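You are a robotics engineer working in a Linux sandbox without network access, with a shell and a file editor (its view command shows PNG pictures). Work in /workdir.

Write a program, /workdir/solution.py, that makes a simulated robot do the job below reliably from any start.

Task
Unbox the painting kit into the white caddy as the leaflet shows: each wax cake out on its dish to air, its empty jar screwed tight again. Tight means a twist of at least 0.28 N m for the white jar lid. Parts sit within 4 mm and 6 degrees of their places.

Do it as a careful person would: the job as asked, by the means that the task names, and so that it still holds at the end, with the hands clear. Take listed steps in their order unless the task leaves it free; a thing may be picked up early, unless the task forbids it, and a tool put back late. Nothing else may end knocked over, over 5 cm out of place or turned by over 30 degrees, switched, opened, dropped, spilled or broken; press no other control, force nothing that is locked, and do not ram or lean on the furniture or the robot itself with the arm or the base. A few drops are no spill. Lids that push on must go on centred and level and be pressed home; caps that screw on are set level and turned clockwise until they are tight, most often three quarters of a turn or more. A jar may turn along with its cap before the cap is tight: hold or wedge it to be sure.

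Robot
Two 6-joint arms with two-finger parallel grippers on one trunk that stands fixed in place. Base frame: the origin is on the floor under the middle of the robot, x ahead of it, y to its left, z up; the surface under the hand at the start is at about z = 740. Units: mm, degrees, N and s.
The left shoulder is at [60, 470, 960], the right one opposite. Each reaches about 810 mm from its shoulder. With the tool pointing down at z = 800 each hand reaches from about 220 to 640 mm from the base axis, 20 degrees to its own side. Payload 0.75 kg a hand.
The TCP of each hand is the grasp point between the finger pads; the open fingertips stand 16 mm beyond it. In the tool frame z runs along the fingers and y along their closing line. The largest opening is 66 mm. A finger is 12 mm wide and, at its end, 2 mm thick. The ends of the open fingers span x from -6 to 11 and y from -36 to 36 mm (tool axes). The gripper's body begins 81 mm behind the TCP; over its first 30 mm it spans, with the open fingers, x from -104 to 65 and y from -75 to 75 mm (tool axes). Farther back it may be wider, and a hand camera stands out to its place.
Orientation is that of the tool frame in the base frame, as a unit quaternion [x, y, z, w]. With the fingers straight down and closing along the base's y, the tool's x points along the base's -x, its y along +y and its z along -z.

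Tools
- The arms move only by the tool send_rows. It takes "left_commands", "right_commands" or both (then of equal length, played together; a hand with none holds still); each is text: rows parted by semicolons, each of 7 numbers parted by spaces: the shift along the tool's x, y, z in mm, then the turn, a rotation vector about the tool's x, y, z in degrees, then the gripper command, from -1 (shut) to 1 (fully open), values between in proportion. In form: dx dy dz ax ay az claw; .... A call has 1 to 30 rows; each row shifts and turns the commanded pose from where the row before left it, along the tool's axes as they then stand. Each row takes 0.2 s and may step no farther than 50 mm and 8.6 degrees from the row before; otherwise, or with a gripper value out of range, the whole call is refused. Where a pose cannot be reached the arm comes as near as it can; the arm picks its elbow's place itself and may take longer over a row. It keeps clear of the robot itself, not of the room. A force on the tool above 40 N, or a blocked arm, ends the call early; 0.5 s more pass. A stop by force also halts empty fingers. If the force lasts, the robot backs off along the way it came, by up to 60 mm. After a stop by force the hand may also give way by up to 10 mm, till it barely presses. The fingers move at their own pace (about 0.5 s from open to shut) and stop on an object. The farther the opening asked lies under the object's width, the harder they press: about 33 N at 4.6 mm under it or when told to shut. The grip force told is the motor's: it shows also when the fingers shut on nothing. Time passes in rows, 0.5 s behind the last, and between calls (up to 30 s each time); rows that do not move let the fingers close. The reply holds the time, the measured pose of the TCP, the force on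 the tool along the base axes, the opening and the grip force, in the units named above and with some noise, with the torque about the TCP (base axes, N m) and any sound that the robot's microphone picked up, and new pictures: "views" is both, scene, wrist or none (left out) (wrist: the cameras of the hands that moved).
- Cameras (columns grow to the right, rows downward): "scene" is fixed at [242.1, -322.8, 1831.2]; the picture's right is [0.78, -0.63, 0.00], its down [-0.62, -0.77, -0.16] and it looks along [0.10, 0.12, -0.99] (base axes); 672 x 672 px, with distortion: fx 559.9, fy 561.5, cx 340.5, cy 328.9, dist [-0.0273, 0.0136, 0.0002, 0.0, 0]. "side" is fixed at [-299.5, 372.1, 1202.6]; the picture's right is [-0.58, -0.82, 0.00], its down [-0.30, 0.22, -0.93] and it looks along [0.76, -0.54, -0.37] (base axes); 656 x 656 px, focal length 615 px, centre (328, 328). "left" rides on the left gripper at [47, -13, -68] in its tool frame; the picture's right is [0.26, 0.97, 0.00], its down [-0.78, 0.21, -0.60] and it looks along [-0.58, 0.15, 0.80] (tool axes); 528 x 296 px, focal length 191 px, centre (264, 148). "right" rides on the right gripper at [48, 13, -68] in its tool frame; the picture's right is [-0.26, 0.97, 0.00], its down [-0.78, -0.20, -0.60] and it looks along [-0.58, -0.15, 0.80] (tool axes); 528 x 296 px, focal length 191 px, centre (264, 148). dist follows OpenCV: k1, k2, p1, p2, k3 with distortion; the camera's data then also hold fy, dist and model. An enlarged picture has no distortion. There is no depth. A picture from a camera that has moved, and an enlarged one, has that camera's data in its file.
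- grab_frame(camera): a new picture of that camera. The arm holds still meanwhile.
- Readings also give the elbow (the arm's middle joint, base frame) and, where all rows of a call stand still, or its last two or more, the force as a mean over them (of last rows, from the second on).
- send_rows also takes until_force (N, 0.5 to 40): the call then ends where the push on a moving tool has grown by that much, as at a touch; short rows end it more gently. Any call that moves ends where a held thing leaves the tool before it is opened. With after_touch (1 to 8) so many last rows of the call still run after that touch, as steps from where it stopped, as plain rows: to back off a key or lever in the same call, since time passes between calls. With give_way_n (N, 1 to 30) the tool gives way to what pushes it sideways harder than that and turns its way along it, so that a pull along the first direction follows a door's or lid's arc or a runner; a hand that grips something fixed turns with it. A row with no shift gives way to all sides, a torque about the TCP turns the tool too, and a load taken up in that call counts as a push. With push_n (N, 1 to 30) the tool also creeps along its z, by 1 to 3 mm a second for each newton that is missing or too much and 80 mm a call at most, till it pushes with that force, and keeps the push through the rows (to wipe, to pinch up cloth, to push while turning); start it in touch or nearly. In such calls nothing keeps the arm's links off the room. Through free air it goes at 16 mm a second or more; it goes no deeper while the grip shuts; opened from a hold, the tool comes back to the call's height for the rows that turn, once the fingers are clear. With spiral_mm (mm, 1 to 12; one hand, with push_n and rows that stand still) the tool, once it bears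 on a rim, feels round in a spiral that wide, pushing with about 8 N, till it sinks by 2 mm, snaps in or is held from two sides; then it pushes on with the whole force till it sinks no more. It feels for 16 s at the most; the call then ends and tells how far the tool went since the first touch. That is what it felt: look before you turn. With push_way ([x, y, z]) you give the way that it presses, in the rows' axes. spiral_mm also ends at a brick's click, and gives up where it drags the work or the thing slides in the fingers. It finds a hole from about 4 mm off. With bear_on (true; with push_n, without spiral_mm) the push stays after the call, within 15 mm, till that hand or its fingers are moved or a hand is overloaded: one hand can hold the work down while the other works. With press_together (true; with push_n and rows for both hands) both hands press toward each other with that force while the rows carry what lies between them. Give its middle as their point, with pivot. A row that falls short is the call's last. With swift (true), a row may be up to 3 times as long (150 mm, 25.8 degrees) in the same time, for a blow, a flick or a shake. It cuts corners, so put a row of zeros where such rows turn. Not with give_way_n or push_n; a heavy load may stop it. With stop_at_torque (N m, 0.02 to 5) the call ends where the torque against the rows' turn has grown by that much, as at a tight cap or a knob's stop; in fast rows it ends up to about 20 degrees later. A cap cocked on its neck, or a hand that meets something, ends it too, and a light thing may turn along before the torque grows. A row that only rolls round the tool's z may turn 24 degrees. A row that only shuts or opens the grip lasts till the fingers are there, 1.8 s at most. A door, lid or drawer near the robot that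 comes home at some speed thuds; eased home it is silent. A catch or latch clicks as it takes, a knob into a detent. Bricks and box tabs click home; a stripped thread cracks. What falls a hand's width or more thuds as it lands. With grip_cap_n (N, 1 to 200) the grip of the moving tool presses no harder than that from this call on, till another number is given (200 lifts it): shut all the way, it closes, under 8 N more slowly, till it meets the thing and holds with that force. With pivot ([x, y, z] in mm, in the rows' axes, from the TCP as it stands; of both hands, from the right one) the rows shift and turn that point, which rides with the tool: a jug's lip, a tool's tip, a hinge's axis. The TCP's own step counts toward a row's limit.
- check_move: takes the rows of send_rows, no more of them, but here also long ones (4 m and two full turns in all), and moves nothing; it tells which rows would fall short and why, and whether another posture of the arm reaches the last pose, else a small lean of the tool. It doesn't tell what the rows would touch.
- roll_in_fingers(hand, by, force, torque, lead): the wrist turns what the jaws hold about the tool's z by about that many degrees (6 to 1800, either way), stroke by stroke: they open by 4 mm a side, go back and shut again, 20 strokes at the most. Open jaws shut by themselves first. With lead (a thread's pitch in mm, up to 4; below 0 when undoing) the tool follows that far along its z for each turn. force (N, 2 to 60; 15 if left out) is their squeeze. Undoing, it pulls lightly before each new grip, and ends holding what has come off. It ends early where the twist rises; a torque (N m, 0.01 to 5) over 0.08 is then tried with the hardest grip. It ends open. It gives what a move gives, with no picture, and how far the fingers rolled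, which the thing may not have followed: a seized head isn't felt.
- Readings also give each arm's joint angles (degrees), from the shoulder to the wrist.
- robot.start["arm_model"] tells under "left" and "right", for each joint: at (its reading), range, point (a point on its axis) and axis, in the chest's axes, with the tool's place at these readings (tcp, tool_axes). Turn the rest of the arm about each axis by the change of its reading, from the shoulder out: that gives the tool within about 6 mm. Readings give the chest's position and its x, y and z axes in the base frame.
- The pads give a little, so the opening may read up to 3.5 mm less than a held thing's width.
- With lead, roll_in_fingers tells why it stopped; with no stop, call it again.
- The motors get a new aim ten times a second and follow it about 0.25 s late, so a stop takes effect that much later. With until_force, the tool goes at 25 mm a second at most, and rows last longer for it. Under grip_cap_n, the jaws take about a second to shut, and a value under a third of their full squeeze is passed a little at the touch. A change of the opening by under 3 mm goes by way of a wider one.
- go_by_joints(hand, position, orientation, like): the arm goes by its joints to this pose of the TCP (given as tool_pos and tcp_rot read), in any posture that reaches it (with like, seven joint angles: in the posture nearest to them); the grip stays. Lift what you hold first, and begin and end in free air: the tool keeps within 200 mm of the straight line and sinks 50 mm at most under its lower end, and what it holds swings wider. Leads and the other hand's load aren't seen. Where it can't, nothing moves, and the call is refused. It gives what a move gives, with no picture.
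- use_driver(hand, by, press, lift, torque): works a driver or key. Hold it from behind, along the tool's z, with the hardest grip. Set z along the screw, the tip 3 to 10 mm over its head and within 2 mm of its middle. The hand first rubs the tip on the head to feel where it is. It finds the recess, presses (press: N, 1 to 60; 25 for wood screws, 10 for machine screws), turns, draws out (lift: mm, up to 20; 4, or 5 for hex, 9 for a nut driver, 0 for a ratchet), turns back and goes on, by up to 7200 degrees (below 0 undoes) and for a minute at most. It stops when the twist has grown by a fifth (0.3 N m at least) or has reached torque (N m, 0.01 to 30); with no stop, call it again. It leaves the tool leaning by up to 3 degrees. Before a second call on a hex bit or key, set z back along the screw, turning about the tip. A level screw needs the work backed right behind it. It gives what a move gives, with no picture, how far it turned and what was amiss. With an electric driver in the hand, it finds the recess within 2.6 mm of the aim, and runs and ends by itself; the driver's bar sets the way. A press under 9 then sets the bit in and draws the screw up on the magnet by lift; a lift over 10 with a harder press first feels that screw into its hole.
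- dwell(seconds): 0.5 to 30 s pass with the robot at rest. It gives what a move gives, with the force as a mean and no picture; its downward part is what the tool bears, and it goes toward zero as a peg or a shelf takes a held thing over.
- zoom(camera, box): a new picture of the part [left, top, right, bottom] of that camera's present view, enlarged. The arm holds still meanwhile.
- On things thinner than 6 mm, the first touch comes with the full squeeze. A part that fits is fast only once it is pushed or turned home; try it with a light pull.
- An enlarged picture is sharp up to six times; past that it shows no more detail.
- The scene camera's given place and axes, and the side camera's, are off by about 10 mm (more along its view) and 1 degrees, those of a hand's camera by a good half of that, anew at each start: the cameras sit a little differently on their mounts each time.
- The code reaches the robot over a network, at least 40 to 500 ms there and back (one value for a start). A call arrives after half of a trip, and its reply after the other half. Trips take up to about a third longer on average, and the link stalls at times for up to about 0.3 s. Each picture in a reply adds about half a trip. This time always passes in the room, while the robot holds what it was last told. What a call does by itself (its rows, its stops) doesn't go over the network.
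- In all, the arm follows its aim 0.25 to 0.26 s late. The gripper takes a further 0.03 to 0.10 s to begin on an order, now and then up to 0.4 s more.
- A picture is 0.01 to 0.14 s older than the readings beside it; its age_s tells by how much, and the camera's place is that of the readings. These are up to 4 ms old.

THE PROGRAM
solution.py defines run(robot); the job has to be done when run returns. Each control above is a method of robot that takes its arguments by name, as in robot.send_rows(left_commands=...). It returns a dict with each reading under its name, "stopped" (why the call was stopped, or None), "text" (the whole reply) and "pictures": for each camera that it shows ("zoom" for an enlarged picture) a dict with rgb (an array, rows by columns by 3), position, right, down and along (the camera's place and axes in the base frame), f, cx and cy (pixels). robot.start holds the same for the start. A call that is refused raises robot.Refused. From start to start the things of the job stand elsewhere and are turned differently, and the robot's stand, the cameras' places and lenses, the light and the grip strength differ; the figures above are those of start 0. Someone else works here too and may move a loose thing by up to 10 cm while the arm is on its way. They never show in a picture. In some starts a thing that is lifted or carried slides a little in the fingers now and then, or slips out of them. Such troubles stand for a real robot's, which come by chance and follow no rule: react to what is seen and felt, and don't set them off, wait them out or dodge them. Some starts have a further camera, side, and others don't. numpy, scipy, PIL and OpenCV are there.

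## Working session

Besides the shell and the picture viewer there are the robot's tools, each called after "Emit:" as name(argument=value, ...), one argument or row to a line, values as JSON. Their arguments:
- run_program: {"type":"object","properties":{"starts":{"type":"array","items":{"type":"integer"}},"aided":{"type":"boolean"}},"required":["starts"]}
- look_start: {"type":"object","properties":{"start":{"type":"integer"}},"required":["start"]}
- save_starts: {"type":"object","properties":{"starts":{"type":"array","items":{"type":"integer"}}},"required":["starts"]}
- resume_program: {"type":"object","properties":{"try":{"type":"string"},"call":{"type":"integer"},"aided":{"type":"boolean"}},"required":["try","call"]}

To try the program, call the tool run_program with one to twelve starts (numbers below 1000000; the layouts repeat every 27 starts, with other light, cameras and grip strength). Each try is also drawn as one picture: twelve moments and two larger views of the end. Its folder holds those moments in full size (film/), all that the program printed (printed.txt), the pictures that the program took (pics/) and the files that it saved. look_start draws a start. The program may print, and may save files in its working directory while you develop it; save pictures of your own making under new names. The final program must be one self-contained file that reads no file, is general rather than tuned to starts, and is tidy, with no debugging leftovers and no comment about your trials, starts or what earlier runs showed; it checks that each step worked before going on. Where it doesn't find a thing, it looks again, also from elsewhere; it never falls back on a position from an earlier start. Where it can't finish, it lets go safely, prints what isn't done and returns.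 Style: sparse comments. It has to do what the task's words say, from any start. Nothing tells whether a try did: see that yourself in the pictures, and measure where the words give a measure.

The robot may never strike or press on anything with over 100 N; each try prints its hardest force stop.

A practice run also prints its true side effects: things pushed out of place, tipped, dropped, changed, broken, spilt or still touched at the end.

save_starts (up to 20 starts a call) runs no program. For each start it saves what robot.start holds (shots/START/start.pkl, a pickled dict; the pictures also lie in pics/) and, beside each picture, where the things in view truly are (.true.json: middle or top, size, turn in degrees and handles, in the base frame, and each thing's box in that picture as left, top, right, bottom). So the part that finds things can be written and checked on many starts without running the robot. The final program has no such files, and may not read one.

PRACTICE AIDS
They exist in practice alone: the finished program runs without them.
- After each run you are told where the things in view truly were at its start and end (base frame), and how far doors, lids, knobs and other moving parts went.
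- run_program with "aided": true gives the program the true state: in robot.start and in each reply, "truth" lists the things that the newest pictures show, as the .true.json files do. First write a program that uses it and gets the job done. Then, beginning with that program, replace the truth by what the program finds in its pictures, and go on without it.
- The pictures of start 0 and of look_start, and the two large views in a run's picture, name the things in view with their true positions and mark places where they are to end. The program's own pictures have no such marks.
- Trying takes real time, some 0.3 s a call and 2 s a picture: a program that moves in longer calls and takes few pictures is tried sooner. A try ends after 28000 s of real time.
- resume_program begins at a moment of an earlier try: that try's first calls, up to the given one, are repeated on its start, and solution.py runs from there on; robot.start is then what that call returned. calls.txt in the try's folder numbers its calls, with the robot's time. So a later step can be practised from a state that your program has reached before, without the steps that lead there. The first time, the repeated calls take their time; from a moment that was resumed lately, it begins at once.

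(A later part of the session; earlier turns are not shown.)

```bash
cd /workdir; cat src/i_plan.py; cat tmp/t58.py
```

```text
# ---------------------------------------------------------------- choosing an arm, a grip and a way

STAND = box((-300, 165), (-600, 600), (0, 835))  # in the base frame
WALL = box((-900, 900), (-900, -600), (0, 2000))  # in the work frame
WRIST_ROOM = 64.0
FINGER_STEPS = 0, 2.5, 5, 8, 11, 15, 19, 24, 29, 35, 42, 50, 58, 66
FINGER_POINTS = 18 * len(FINGER_STEPS)
CAMERA_SIGHT = vec(-0.58, 0, 0.81)
DETOURS = (0, 0), (4, 0), (8, 0), (14, 0), (22, 0), (32, 0), (8, 14), (15, 28), (24, 42)


def hand_body(side):
    body = box((-33, 25), (-75, 75), (-110, -81)) + box((42, 68), (-13 * side - 12, -13 * side + 12), (-96, -68))
    return body + box((-35, 35), (-40, 40), (-200, -110)) + box((-25, 30), (-22, 22), (-16, 16)).moved(Pose((-85, 0, -130), about_y(25)))


@functools.lru_cache(maxsize=None)
def hand_shape(side, width):
    """Points on the hand, and the room that each is to be given."""
    points = []
    for s in (1, -1):
        for back in FINGER_STEPS:
            near_in, near_out, far_in, far_out = finger_section(s, width, back)
            points += [np.linspace(near_in, far_in, 4), np.linspace(near_out, far_out, 5)]
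    points = np.vstack(points + [hand_body(side).skin(14)])
    return points, np.clip(0.1 * (4 - points[:, 2]), 0, 7)


def hand_solids(arm):
    """An arm's hand and what it holds, as something to keep away from."""
    solids = hand_body(arm.side) + box((-20, 22), (-56, 56), (-81, -20)) + box((-12, 14), (-38, 38), (-20, TIP))
    return (solids + arm.load.body(arm.hold) if arm.load else solids).moved(arm.pose)


def aligned(thing, pose, grip, tool):
    """The tool's pose for this grip on a part at this pose, spun to lie nearest to the given tool."""
    spin = heading(pose.R.T @ tool.R[:, 1]) - heading(grip.R[:, 1])
    if thing.period:
        spin = thing.period * round(spin / thing.period)
    return pose * Pose(R=about_z(spin)) * grip


def way_in(tool):
    """Upward, in the plane of the fingers."""
    return unit(Z - tool.R[:, 1] * tool.R[2, 1])


class Stop:
    """A tool pose at which a part is taken or left, with the opening of the fingers there."""

    def __init__(self, tool, q, opening, cost):
        self.tool, self.q, self.opening, self.cost = tool, q, opening, cost


class Transfer:
    def __init__(self, thing, arm, grip, pick, goal, drop, final):
        self.thing, self.arm, self.grip, self.pick, self.goal, self.drop, self.final = thing, arm, grip, pick, goal, drop, final
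        self.cost = grip.cost + pick.cost + drop.cost


class Planner:
    def __init__(self, rig, things):
        self.rig, self.things, self.foreign = rig, things, None

    def bodies(self, *without):
        return sum((t.body() for t in self.things if t.pose is not None and t not in without), Solids())

    def furniture(self):
        return WALL + STAND.moved(self.rig.from_base)

    def obstacles(self, *without):
        return self.bodies(*without) + self.rig.site.solids() + self.furniture()

    def wrist_room(self, tool):
        return self.furniture().distance([tool(-HAND * Z)])[0]

    def within_foreign(self, points):
        return ndimage.map_coordinates(self.foreign, (points[:, :2] + FIELD).T / FOREIGN_CELL, order=1, mode="nearest")

    def intrusion(self, points):
        """How deep points reach into the room over unknown things that stand round the board."""
        return float(np.minimum(self.within_foreign(points) + 12, TABLE + 150 - points[:, 2]).max(initial=0))

    def posture_cost(self, q, tool):
        margin = 0 if q is None else min(*(q - Q_LOW), *(Q_HIGH - q))
        if margin < 4 or q[2] < 38 or abs(q[4]) < 14 or abs(q[3]) > 120:
            return NEVER
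        sight, room = angle(tool.R @ CAMERA_SIGHT, -Z), self.wrist_room(tool) - WRIST_ROOM
        strain = vec(70 - q[2], 32 - abs(q[4]), abs(q[5]) - 145, abs(q[3]) - 20, sight - 25, 20 - room) / (16, 9, 12, 50, 22, 10)
        return float((np.maximum(strain, 0) ** 2).sum()) + (q[4] < 0) + 10 * (margin < 7) if room > 0 else NEVER

    def room_cost(self, arm, thing, pose, tool, width, obstacles):
        """The best opening of the fingers at this pose, and the cost of how narrow things are there."""
        obstacles, best = obstacles.near(tool((0, 0, -70)), 190), (NEVER, OPEN)
        for spare, extra in ((12, 0), (8, 0.6), (5, 2.5)):
            opening = min(width + spare, OPEN)
            points, room = hand_shape(arm.side, opening)
            closing = [hand_shape(arm.side, width + more)[0][:FINGER_POINTS] for more in range(0, spare, 4)]
            swept, rooms = tool(np.vstack([points] + closing)), np.r_[room, np.tile(room[:FINGER_POINTS], len(closing))]
            clear = np.array([obstacles.distance(swept + way_in(tool) * h) for h in (0, 3, 12, 28)])
            gaps = (clear - rooms).min(1)
            own = (thing.body(pose).distance(tool(points) + way_in(tool) * h) - 0.3 * room for h in (0, 12))
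            if (clear - rooms / 2).min() > 0.3 and all(gap.min() > 0.5 for gap in own):
                narrow = 0.5 * max(5 - min(gaps[1:]), 0) ** 2 + 20 * (min(gaps) < 0.3)
                best = min(best, (extra + narrow + 0.5 * self.intrusion(swept), opening))
            if not -4 < min(gaps) < 2.5:
                break
        hidden = obstacles.hides([pose.p + Z * thing.depth(pose.R)], tool((47, 0, -68)) + 30 * Z)[0]
        return best[0] + 6 * hidden, best[1]

    def stop(self, arm, thing, pose, grip, obstacles, limit=NEVER):
        """The best way for an arm to have this grip on a part at this pose, or None."""
        if not thing.period:
            pose = Pose(pose.p, about_z(heading(pose.R[:, 2])) @ about_y(angle(pose.R[:, 2], Z)))
        tools = [pose * Pose(R=about_z(spin)) * grip.pose for spin in np.arange(0, 360, thing.period or 10)]
        tools = [t for t in tools if t.R[2, 2] < -0.3 and abs(t.R[2, 1]) < 0.42]
        joints = [arm.joints_for(t, exact=False) for t in tools]
        costs = [self.posture_cost(q, t) + 12 * t.R[2, 1] ** 2 for q, t in zip(joints, tools)]
        best = None
        for k in np.argsort(costs):
            if costs[k] >= limit:
                break
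            over = tools[k].shifted(way_in(tools[k]) * max(hover_height(thing, pose, tools[k]), thing.sink + 24))
            if self.posture_cost(arm.joints_for(over, joints[k], False), over) < NEVER:
                cost, opening = self.room_cost(arm, thing, pose, tools[k], grip.width, obstacles)
                if costs[k] + cost < limit:
                    limit, best = costs[k] + cost, Stop(tools[k], joints[k], opening, costs[k] + cost)
        return best

    def picks(self, thing, pose, obstacles):
        found = [(arm, grip, self.stop(arm, thing, pose, grip, obstacles, 60)) for arm in self.rig.arms.values() for grip in thing.grips]
        return [f for f in found if f[2]]

    def best(self, thing, picks, goals, obstacles, final, drops):
        """The cheapest transfer by one of these picks to one of these poses; drops keeps what has been worked out."""
        best = None
        for arm, grip, pick in sorted(picks, key=lambda p: p[1].cost + p[2].cost):
            for goal in goals:
                if best is None or grip.cost + pick.cost < best.cost:
                    if (arm, grip, goal) not in drops:
                        drops[arm, grip, goal] = self.stop(arm, thing, goal.shifted(Z * thing.fall * final), grip, obstacles, 60)
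                    drop = drops[arm, grip, goal]
                    if drop and (best is None or grip.cost + pick.cost + drop.cost < best.cost):
                        best = Transfer(thing, arm, grip, pick, goal, drop, final)
        return best

    def free_spots(self, thing, obstacles, lean, in_cartons, room=14):
        """Poses at which a part can be set down with room round it; a lying part turns its top end to a shoulder."""
        site, poses = self.rig.site, []
        spots = [site.poses["caddy"]((-137, y, BOARD)) for y in range(-120, 121, 30)]
        if in_cartons:
            spots += [site.poses[side + " carton"]((x, y, FLOOR)) for side in SIDE for x in (-85, -30, 25, 80) for y in (-55, 0, 55)]
        for p in spots:
            turns = [heading(self.rig.from_base(shoulder(s)) - p) for s in (1, -1)] if lean else {0.0, thing.yaw}
            turns = [*turns, 90, -90] if thing.long else turns
            poses += [Pose(p + Z * thing.depth(R), R) for R in (about_z(turn) @ about_y(lean) for turn in turns)]
        return [p for p in poses if self.room_round(thing, p, obstacles) > room]

    def room_round(self, thing, pose, obstacles):
        tall = obstacles[obstacles.centre[:, 2] + obstacles.half.min(1) > FLOOR + 1]
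        return tall.distance(pose(thing.solids.skin(8))).min()

    def lift_way(self, thing, obstacles):
        """The direction in which a part comes up most freely, and how deep it would still cut into something."""
        skin, near = thing.pose(thing.solids.skin(5)), obstacles.near(thing.pose.p, thing.half + 70)
        start = min(near.distance(skin).min(), 0)
        ways = [Z] + [unit(Z + slope * flat(a)) for slope in (0.4, 0.9) for a in range(0, 360, 45)]
        cuts = [max(start - min(near.distance(skin + h * way).min() for h in (3, 6, 10, 16, 24)), 0) for way in ways]
        k = int(np.argmin([max(c, 0.4) + 2 * (1 - w[2]) for c, w in zip(cuts, ways)]))
        return ways[k], cuts[k]

    def free_goals(self, thing):
        others = [t for t in self.things if t is not thing and t.pose is not None]
        skin = thing.solids.skin(6)
        return [g for g in thing.goals(self.rig.site)
                if all(t.body().distance(g(skin) + h * Z).min() > 0 for t in others for h in (0, 12, 30))]

    def toward_goal(self, thing, obstacles):
        """The next transfer that takes a part to its place: straight there, or to where another grip can take over."""
        goals, drops = self.free_goals(thing), {}
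        if not goals or self.lift_way(thing, obstacles)[1] > 1.5:
            return None
        picks = self.picks(thing, thing.pose, obstacles)
        best = self.best(thing, picks, goals, obstacles, True, drops)
        cost = best.cost if best else NEVER
        enough = 11
        for lean, in_cartons in [(lean, far) for lean in thing.leans[:1] + thing.lying for far in (False, True)]:
            for spot in self.free_spots(thing, obstacles, lean, in_cartons) if picks and cost > enough else ():
                first = self.best(thing, picks, [spot], obstacles, False, drops)
                if first and first.cost + 7 < cost and norm(spot.minus(thing.pose)) > 25:
                    second = self.best(thing, self.picks(thing, spot, obstacles), goals, obstacles, True, drops)
                    if second and first.cost + second.cost + 6 < cost:
                        best, cost = first, first.cost + second.cost + 6
            enough = 30
        if best:
            best.total = cost
        return best

    def aside(self, thing, clear_of):
        """A transfer that takes a part out of the way of a point."""
        obstacles = self.obstacles(thing)
        if self.lift_way(thing, obstacles)[1] > 2.5:
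            return None
        picks = self.picks(thing, thing.pose, obstacles)
        spots = [s for s in self.free_spots(thing, obstacles, thing.leans[0], True) if norm(s.p - clear_of) > 90]
        return self.best(thing, picks, spots, obstacles, False, {})

    def next_transfer(self, thing):
        best = self.toward_goal(thing, self.obstacles(thing))
        if best and best.total < 30:
            return best
        points = [thing.pose.p] + [g.p for g in thing.goals(self.rig.site)]
        loose = [(t.body().distance(points).min(), k) for k, t in enumerate(self.things) if t is not thing and t.pose and not t.placed]
        for gap, k in sorted(loose):
            if gap < thing.solids.half[:, :2].max() + 22:
                move = self.aside(self.things[k], thing.pose.p)
                if move and (best is None or move.cost + 12 < best.total):
                    return move
        return best

    def nudge(self, cake):
        """The arm, the first pose and the stroke with which shut fingertips slide a hemmed-in cake into the open."""
        obstacles = self.obstacles(cake).near(cake.pose.p, 260)
        skin, crowd = cake.pose(cake.solids.skin(4)) + Z, obstacles + cake.body()
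        ways = [a for a in range(0, 360, 15) if obstacles.distance(skin + 12 * flat(a)).min() > 0]
        ways = [a for a in ways if any(stop.cost < 12 for _, _, stop in self.picks(cake, cake.pose.shifted(10 * flat(a)), obstacles))]
        best = NEVER, None
        for arm, bearing, gap, tilt, turn in itertools.product(self.rig.arms.values(), range(0, 360, 6), (19, 20, 21), (0, 15, -15), (90, -90)):
            way = min(ways, key=lambda a: abs(wrap(bearing + 180 - a)), default=bearing)
            off, tool = wrap(bearing + 180 - way), Pose(cake.pose.p) * Grip(gap * flat(bearing), tilt, down_to(-1, tilt), 0, turn=bearing + turn).pose
            if abs(off) < 75:
                points, room = hand_shape(arm.side, 0)
                stroke, points = flat(way + off / 3) * (gap - 6 + 11 * (off / 70) ** 2), tool(points)
                clear = min((solids.distance(points + shift) - room).min()
                            for solids, shift in ((crowd, 0), (crowd, 4 * Z), (crowd, 25 * Z), (obstacles, stroke / 2), (obstacles, stroke)))
                cost = self.posture_cost(arm.joints_for(tool, exact=False), tool) + (off / 40) ** 2 + 3 * max(3 - clear, 0) ** 2
                if clear > 0.8 and cost < best[0]:
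                    best = cost, (arm, tool, stroke)
        return best[1]

    def route(self, arm, goal):
        """Joint angles from where the arm is to the goal, raised and drawn in on the way as far as it takes to keep clear."""
        points = hand_shape(arm.side, round(max(arm.width, arm.opening)))[0][::5]
        if arm.load:
            points = np.vstack([points, arm.hold(arm.load.solids.skin(12))])
        obstacles, best = self.obstacles(arm.load), (NEVER, None)
        other = next(hand_solids(other) for other in self.rig.arms.values() if other is not arm)
        for lift, fold in DETOURS:
            swerve = max(lift, fold)
            count = int(np.abs((goal - arm.q) / (4.5, 4.5, 5, 7, 7, 7)).max() * 1.15 + swerve / 2) + 3
            share, edge = np.linspace(0, 1, count + 1), min(swerve / 2.5 / count, 0.4) + 1e-9
            path = arm.q + np.outer(smooth((share - 0.6 * edge) / (1 - 1.2 * edge)), goal - arm.q)
            path[:, 1:3] += np.outer(smooth(np.minimum(share, 1 - share) / edge), (-lift, fold))
            path[1:-1, 1] = np.maximum(path[1:-1, 1], Q_LOW[1] + 4)
            tools = [arm.true_pose(q) for q in path]
            clouds = np.array([t(points) for t in tools])
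            gaps = vec(*[min(obstacles.near(t.p, 260).distance(c).min(), 30 - self.intrusion(c), other.distance(c).min() - 15)
                         for t, c in zip(tools, clouds)])
            wanted = np.minimum(*[gaps[k] + 0.3 * np.linalg.norm(clouds - clouds[k], axis=2).max(1) for k in (0, -1)]).clip(None, 28)
            lack = (wanted - gaps).max() if not fold or path[:, 2].max() < Q_HIGH[2] - 2 else NEVER
            if lack < best[0] - 1:
                best = lack, path[1:]
            if lack < 4:
                break
        return list(best[1])


def smooth(share):
    t = np.clip(share, 0, 1)
    return 0.3 * t + 0.7 * (3 - 2 * t) * t * t


def hover_height(thing, pose, tool):
    """How far over a grip the fingertips are well clear of the part."""
    return float(max(pose.p[2] + thing.depth(-pose.R) - tool((PAD_X, 0, TIP))[2], 6) + 24)
exec(open('/workdir/tmp/rv.py').read().split("if __name__")[0])
import time
B=pickle.load(open('tmp/homes.pkl','rb')); kind=sys.argv[1]; R=[]; t0=time.time()
for d,n,C,e in B:
    i=e['sights'][0][0]
    if ('cake','jar','tray')[i//2]!=kind: continue
    v,inv,e=view_at([e],1); th=inv.things[i]
    key={'jar':'wax jar','lilac tray':'tray','wax cake':'cake'}.get(th.noun,th.noun)
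    c=[t for t in e['r']['truth'] if key in t['name'] and 'lid' not in t['name'] and (not th.colour or th.colour in t['name'])]
    if not c: continue
    t=min(c,key=lambda t:norm(np.array(t['centre'])-C-th.pose.p))
    lev=inv.recheck(th,v); goal=min(th.goals(inv.rig.site),key=lambda g:norm(g.p-th.pose.p)); around=inv.planner.obstacles(th)
    if kind=='tray':
        starts=[goal.nudged(np.r_[2.5*flat(a),0,0,0]+np.r_[0,0,2.5,-lean*flat(a+90)]) for a,lean in ((90,3.3),(270,3.3),(0,6),(180,6))]; sp=(1.5,0.3,0.4,1.5)
    elif kind=='jar':
        starts=[goal.nudged(np.r_[0,0,rise,lean*flat(a)]) for lean,rise in ((14,4),(28,6),(42,8)) for a in range(0,360,45)]; sp=(3,1.5,6,3)
    else:
        starts=[goal.nudged(np.r_[3*flat(a),0,0,0]+np.r_[0,0,2,-8*flat(a+90)]) for a in range(0,360,60)]; sp=(1.5,0.3,1,1)
    S=[Sighting(th,v,around,s,spread_of(th,s.R,*sp),2*sp[0]) for s in starts]; b=max(S,key=lambda s:s.evidence)
    R.append((b.evidence/max(lev.evidence,1),d,n,t['tilt'],t['centre'][2],lev.quality,lev.evidence,b.quality,b.evidence,angle(b.pose.R[:,2],Z),b.pose.p-np.array(t['centre'])+C))
R.sort(key=lambda r:-r[0]); print(len(R),'%.0fs'%(time.time()-t0))
for k,r in enumerate(R):
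    if k<12 or r[3]>1: print('%d: x%.2f %s %d true tilt %d z %d | level q%.2f ev%.0f | cocked q%.2f ev%.0f lean %.0f err %s'%(k,*r[:-1],r[-1].round(1)))
```

```bash
cd /workdir; cat src/e_arm.py
```

```text
# ---------------------------------------------------------------- one arm: where it truly is, and how to move it

BASE, OFFSET, GIVE, STRETCH, PAD, MOUNT, LOCAL = (slice(a, b) for a, b in zip((0, 6, 12, 18, 20, 23, 29), (6, 12, 18, 20, 23, 29, 35)))
LOCAL_SPREAD = vec(0.7, 0.7, 0.7, 0.2, 0.2, 0.3)
MODEL_SPREAD = np.r_[14, 14, 3, 0.3, 0.3, 1.2, 1, 1, 1, 3, 2, 2, 0.01, 0.15, 0.3, 0.6, 0.8, 0.01, 0.7, 0.7, 0.6, 0.6, 0.6,
                     7, 7, 7, 0.6, 0.6, 0.6, LOCAL_SPREAD]
OPEN = 66.0
LEARNING = vec(0.5, 0.5, 0.3, 0.4, 0.3, 0.4)
LEAST_MOVE = vec(0.03, 0.12, 0.1, 0.08, 0.06, 0.15)
REVERSAL = vec(1.5, 3.5, 2.5)
TOUCH = 3.5


class Arm:
    """The readings come from the motors; a Kalman filter fed by the hand's camera turns them into true poses."""

    def __init__(self, rig, name):
        self.rig, self.name, self.side = rig, name, SIDE[name]
        self.x, self.P = np.zeros(len(MODEL_SPREAD)), np.diag(MODEL_SPREAD ** 2)
        self.q, self.opening, self.cap = None, OPEN, None
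        self.read(rig.robot.start)
        self.aim, self.way = self.q.copy(), np.zeros(6)
        self.lead = np.array([[-0.17, -1.8, -0.5, -0.15, -0.3, -0.15], [0.17, -0.4, -0.1, 0.15, 0.0, 0.15]])
        self.mount = self.told.inv() * View(rig.robot.start["pictures"][name]).told
        self.known, self.adrift, self.gain = False, True, 1.0
        self.load, self.hold, self.held_width, self.origin = None, None, 0.0, None

    def read(self, reply):
        key = self.name + "_"
        if key + "tool_pos" not in reply:
            return
        self.told = Pose(reply[key + "tool_pos"], Rotation.from_quat(reply[key + "tcp_rot"]).as_matrix())
        self.width, self.force = reply[key + "gripper_width"], np.array(reply[key + "ft_force"])
        self.torque = np.array(reply[key + "ft_torque"])
        q = np.delete(np.array(reply[key + "joint angles"], float), 2)
        J = jacobian(self.side, q)
        q = q + np.linalg.solve(J.T @ J + 0.5 * np.eye(6), J.T @ self.told.minus(chain(self.side, q)[0]))
        if self.q is not None:
            keep = np.exp(-norm(J @ (q - self.q) * vec(1, 1, 1, 3, 3, 3)) / 150 - 0.002)
            self.x[LOCAL] *= keep
            self.P[LOCAL] *= keep
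            self.P[:, LOCAL] *= keep
            self.P[LOCAL, LOCAL] += np.diag(LOCAL_SPREAD ** 2) * (1 - keep ** 2)
        self.q = q

    def true_pose(self, q, x=None):
        x = self.x if x is None else x
        tool = chain(self.side, q + x[OFFSET] + x[GIVE] * gravity_torques(self.side, q), x[STRETCH])[0] * Pose(x[PAD])
        pivot = Pose(shoulder(self.side))
        return (self.rig.from_base * pivot.nudged(x[BASE]) * pivot.inv() * tool).nudged(x[LOCAL])

    def camera_pose(self, x=None):
        x = self.x if x is None else x
        return self.true_pose(self.q, x) * self.mount.nudged(x[MOUNT])

    @property
    def pose(self):
        return self.true_pose(self.q)

    def joints_for(self, pose, near=None, exact=True):
        """Joint readings at which the tool truly has this pose, or None."""
        pivot = Pose(shoulder(self.side))
        to_arm = (self.rig.from_base * pivot.nudged(self.x[BASE]) * pivot.inv()).inv()
        q = inverse(self.side, to_arm * pose * Pose(-self.x[PAD]), None if near is None else near + self.x[OFFSET])
        if q is None:
            return None
        q = q - self.x[OFFSET]
        for _ in range(2 * exact):
            J = jacobian(self.side, q + self.x[OFFSET])
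            miss = pose.minus(self.true_pose(q))
            q = q + np.linalg.solve(J.T @ J + 0.002 * np.eye(6), J.T @ np.r_[to_arm.R @ miss[:3], to_arm.R @ miss[3:]])
        return q

    # -- seeing

    def picture(self, box=None):
        if box is None:
            pic = self.rig.call("grab_frame", camera=self.name)["pictures"][self.name]
        else:
            pic = self.rig.call("zoom", camera=self.name, box=[int(round(b)) for b in box])["pictures"]["zoom"]
        return self.place_view(View(pic, self.gain))

    def place_view(self, view):
        view.pose, view.tool, view.shade, view.caddy = self.camera_pose(), self.pose, 1.0, self.rig.site.poses["caddy"]
        view.hidden = finger_mask(view, view.tool, self.width)
        return view

    def camera_slopes(self):
        now = self.camera_pose()
        return np.stack([self.camera_pose(self.x + 0.01 * d).minus(now) / 0.01 for d in np.eye(len(self.x))], 1)

    def absorb(self, H, change, cov):
        """Updates the filter, given the change and the remaining covariance of the quantity H x."""
        before = H @ self.P @ H.T
        gain = self.P @ H.T @ np.linalg.inv(before)
        self.x = self.x + gain @ change
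        self.P = self.P - gain @ (before - cov) @ gain.T
        return gain

    def fix(self, view):
        """Corrects the hand's pose by the fixed things in a fresh view; tells whether that worked."""
        H = self.camera_slopes()
        spread = H @ self.P @ H.T
        site, fit = self.rig.site, None
        if self.known:
            doubt = np.sqrt(np.trace(spread[3:, 3:])) / 57 + np.sqrt(np.trace(spread[:3, :3])) / 120
            first = float(np.clip(1.5 * doubt * view.f, 3, 12))
            fit = site.fit_camera(view, spread, (first, 0.6 * first + 0.8, 2.5, 2))
        if fit is None or fit.share < 0.55:
            wide = site.search_camera(view, spread + np.diag(vec(3, 3, 3, 1, 1, 1) ** 2), 3.0 if self.known else 10.0)
            if wide and wide.share > 0.6 and wide.count > 150:
                fit = site.fit_camera(view, spread, (2.5, 2), wide.x)
        good = fit is not None and fit.share >= 0.55 and fit.count >= (25 if self.known else 150)
        if good:
            seen = view.pose.nudged(fit.x)
            gain = self.absorb(H, fit.x, fit.cov)
            self.x = self.x + gain @ seen.minus(self.camera_pose())
            self.known = True
        self.place_view(view)
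        return good

    def look(self, box=None):
        view = self.picture(box)
        view.fixed = self.fix(view)
        return view

    def learn_mount(self, views):
        """Finds the camera's place on the hand from the fingertips; views are (view, opening)."""
        mount = self.mount
        grid = np.arange(-19.5, 19.6, 1.5)
        shifts = np.stack(np.meshgrid(grid, grid, grid), -1).reshape(-1, 3)
        score = np.zeros(len(shifts))
        for view, width in views:
            view.hidden[:] = 0
            e = finger_edges(width, np.zeros(3), 12)[::3]
            light = cv2.GaussianBlur(np.clip(view.img.mean(2), 45, 110), (0, 0), 2)
            n, uv = image_normals(view, e, mount)[2], view.project(e.p[None] - shifts[:, None], mount)
            score += (view.sample(uv + 5 * n, light) - view.sample(uv - 5 * n, light)).sum(1)
        x = np.r_[shifts[score.argmax()], 0, 0, 0]
        spread = self.P[MOUNT, MOUNT]
        for length, reaches in ((12, (12, 8, 6, 4)), (26, (6, 4, 3, 2, 2))):
            edges = [finger_edges(width, mount.p + x[:3], length) for _, width in views]
            fit = fit_edges(lambda x: [(v, e, mount.nudged(x), True) for (v, _), e in zip(views, edges)], x, spread, reaches,
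                            self.x[MOUNT], noise=2.0)
            x = fit.x
        if fit.share > 0.55:
            self.absorb(np.eye(len(self.x))[MOUNT], x - self.x[MOUNT], fit.cov)
        return fit.share > 0.55

    # -- moving

    def rows(self, aims):
        """Rows that take the commanded pose through these joint angles."""
        rows, before = [], chain(self.side, self.aim)[0]
        for aim in aims:
            after = chain(self.side, aim)[0]
            step = before.inv() * after
            rows.append(" ".join("%.4f" % v for v in (*step.p, *rotvec(step.R), self.opening / 33 - 1)))
            before, self.aim = after, aim
        return {self.name + "_commands": ";".join(rows)}

    def leads(self, q):
        """How far a command must run ahead of each joint to turn it backward or forward."""
        return self.lead * vec(1, max(gravity_torques(self.side, q)[1], 2.0) / 7.5, 1, 1, 1, 1)

    def aims_along(self, path):
        """Commands for a path of joint angles, and the way that each joint turns last."""
        aims, before, lead, way = [], self.q, self.aim - self.q, np.zeros(6)
        for q in path:
            moves = np.abs(q - before) > 0.9 * LEAST_MOVE
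            way = np.where(moves, np.sign(q - before), way)
            low, high = self.leads(q)
            lead = np.where(way > 0, high, np.where(way < 0, low, np.clip(lead, 0.8 * low + 0.2 * high, 0.2 * low + 0.8 * high)))
            aim, last = np.clip(q + lead, Q_LOW + 0.5, Q_HIGH - 0.5), aims[-1] if aims else self.aim
            step = chain(self.side, aim)[0].minus(chain(self.side, last)[0])
            count = int(max(norm(step[:3]) / 46, norm(step[3:]) / 8.0)) + 1
            aims += [last + (aim - last) * (k + 1) / count for k in range(count)]
            before = np.where(moves, q, before)
        return aims, way

    def learn_leads(self, goal, way):
        for j in np.flatnonzero(way):
            self.lead[int(way[j] > 0), j] += LEARNING[j] * np.clip(goal[j] - self.q[j], -0.8, 0.8)
        self.lead = np.clip(self.lead, -3.5, 1.5)
        middle = self.lead.mean(0)
        self.lead = np.array([np.minimum(self.lead[0], middle), np.maximum(self.lead[1], middle)])

    def jump(self, q):
        """Goes to joint angles in one call, if the robot finds a way; unlike rows, this sets the wrist's branch."""
        aim, self.way = np.clip(q + self.leads(q).mean(0), Q_LOW + 0.5, Q_HIGH - 0.5), np.zeros(6)
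        pose = chain(self.side, aim)[0]
        try:
            reply = self.rig.call("go_by_joints", hand=self.name, position=pose.p.tolist(), like=np.insert(aim, 2, 0).tolist(),
                                  orientation=Rotation.from_matrix(pose.R).as_quat().tolist())
        except self.rig.robot.Refused:
            return False
        self.aim = self.q.copy() if reply["stopped"] else aim
        return not reply["stopped"]

    def cross(self, q):
        """Goes to joint angles that lie beyond a straight wrist, where rows must not roll it."""
        return self.jump(q) or self.follow([np.where((0, 0, 0, 1, 0, 1), self.q, q), q])

    def anchor(self):
        """Sets the commanded pose to where the arm stands, after the robot has changed it by itself."""
        self.adrift = not self.jump(self.q)
        if self.adrift:
            self.aim = self.q.copy()

    def follow(self, path, free=True, **options):
        return self.rig.follow({self: path}, free, **options)

    def line(self, target, step=12.0, turn=4.0, start=None):
        """Joint angles along a straight line to a true pose."""
        q = self.q if start is None else start
        start = self.true_pose(q)
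        gap = target.minus(start)
        path = []
        for share in eased(max(norm(gap[:3]) / step, norm(gap[3:]) / turn)):
            q = self.joints_for(start.toward(target, share), q)
            if q is None or (q < Q_LOW).any() or (q > Q_HIGH).any():
                raise Trouble("the %s arm cannot reach that far" % self.name)
            path.append(q)
        return path

    def move(self, target, step=12.0, **options):
        return self.follow(self.line(target, step), **options)

    def slopes(self, point):
        now = self.pose * Pose(point)
        return np.stack([(self.true_pose(self.q + 0.01 * d) * Pose(point)).minus(now) / 0.01 for d in np.eye(6)], 1)

    def creep(self, point, step, spread):
        """One short row that nudges a point of the tool; the big joints are reversed only where that is worth their play."""
        weights = 1 / np.repeat(spread, (2, 1, 3))
        A, b = np.vstack([self.slopes(point) * weights[:, None], 0.3 * np.eye(6)]), np.r_[step * weights, np.zeros(6)]
        options = []
        for way in itertools.product((1, -1, 0), repeat=3):
            way = np.array(way)
            if (way != 0)[self.way[:3] != 0].all():
                fit = lsq_linear(A, b, (np.r_[np.where(way < 0, -9, -1e-6), -9, -9, -9], np.r_[np.where(way > 0, 9, 1e-6), 9, 9, 9]), "bvls")
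                options.append((2 * fit.cost + REVERSAL @ (np.abs(way - self.way[:3]) / 2), len(options), fit.x, way))
        dq, way = min(options)[2:]
        way = np.r_[way, np.where(np.abs(dq[3:]) > 0.2, np.sign(dq[3:]), self.way[3:])]
        low, high = self.leads(self.q)
        taut = self.q + (low + high) / 2 + 0.375 * way * (high - low)
        aim, self.way = np.where((way != self.way) & (way * (taut - self.aim) > 0), taut, self.aim) + dq, way
        return self.rig.send(self.rows([aim]))

    def miss(self, target, point):
        return (target * Pose(point)).minus(self.pose * Pose(point))

    def settle(self, target, within=(0.6, 2.5, 1.0), point=(0, 0, 0), tries=6):
        """Trims the pose till a point of the tool is within tolerances sideways, in height and in angle."""
        for attempt in range(tries + 1):
            miss = self.miss(target, point)
            error = max(norm(miss[:2]) / within[0], abs(miss[2]) / within[1], norm(miss[3:]) / within[2])
            if error < 1 or attempt == tries:
                return error
            if norm(miss[:3]) > 6:
                self.move(target, 5)
            else:
                self.creep(point, 0.9 * miss, 0.6 * np.array(within))

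    def ease_in(self, target, point, depth, play, slack):
        """Lowers a point of the tool to a target that lies so deep in a hollow; tells whether it got there, but for the slack.

        It goes in short steps and steers all the while, so that a part that bears lightly on the rim slides in.
        """
        before, waits, stalls = NEVER, 0, 0
        for _ in range(45):
            miss, push = self.miss(target, point), self.force[2]
            left, inside = -miss[2], -miss[2] < depth - 2.5
            held = push > TOUCH and before - left < 0.4
            stalls = stalls + held if before - left < 1 else 0
            if left < 0.9 or (held and left < min(3.0, slack)):
                return True
            if stalls > (6 if inside else 3) or (held and push > (11 if inside else 7)):
                break
            drop = 1.0 if held else min(left, 7.0 if inside else max(2.0, left - depth - 3))
            if depth - 0.5 < left < depth + 3.5 and norm(miss[:2]) > play and waits < 4:
                drop, waits = 0.2, waits + 1
            before = left
            if not self.creep(point, np.r_[np.clip(0.8 * miss[:2], -2.5, 2.5), -drop, 0.4 * miss[3:]], (0.4, 0.6 + drop / 8, 0.6)):
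                break
        return -self.miss(target, point)[2] < slack

    def feel_in(self, way):
        """Lets the robot feel round for a hollow that lies this way."""
        tool_way = (self.pose.R.T @ way).round(4).tolist()
        self.rig.call("send_rows", **self.rows([self.aim]), push_n=3, spiral_mm=4, push_way=tool_way)
        self.anchor()

    def grip(self, opening, force=None):
        options = {} if force in (None, self.cap) else {"grip_cap_n": force}
        self.opening, self.cap = float(np.clip(opening, 0, OPEN)), force or self.cap
        self.rig.send(self.rows([self.aim]), **options)


def eased(steps):
    """Shares of a way of so many steps that starts and ends gently."""
    count = int(np.ceil(steps))
    if count < 2:
        return [1.0]
    t = (np.arange(count + 2) + 1.0) / (count + 2)
    return 0.35 * t + 0.65 * (3 - 2 * t) * t * t


class Rig:
    """The robot, its two arms, and the way from the base frame to the work frame."""

    def __init__(self, robot):
        self.robot, self.from_base, self.site, self.arms, self.stops = robot, Pose(), Site(), {}, 0
        self.arms = {name: Arm(self, name) for name in SIDE}

    def call(self, control, **arguments):
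        reply = getattr(self.robot, control)(**arguments)
        self.stops += bool(reply.get("stopped"))
        for arm in self.arms.values():
            arm.read(reply)
        return reply

    def send(self, rows, **options):
        reply = self.call("send_rows", **rows, **options)
        if reply["stopped"] or "out of reach" in reply["text"]:
            for arm in self.arms.values():
                arm.anchor()
            return False
        return True

    def follow(self, paths, free=True, **options):
        """Moves arms through their paths of joint angles; tells whether they went all the way."""
        plans = {arm: arm.aims_along(path) for arm, path in paths.items()}
        count = max(len(aims) for aims, _ in plans.values())
        count += count > 6 and free
        for k in range(0, count, 30):
            rows = {}
            for arm, (aims, _) in plans.items():
                rows.update(arm.rows((aims + aims[-1:] * count)[k:min(k + 30, count)]))
            if not self.send(rows, **options):
                return False
        for arm, (_, way) in plans.items():
            arm.way = np.where(way, way, arm.way)
            if free:
                arm.learn_leads(paths[arm][-1], way)
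        return True
```

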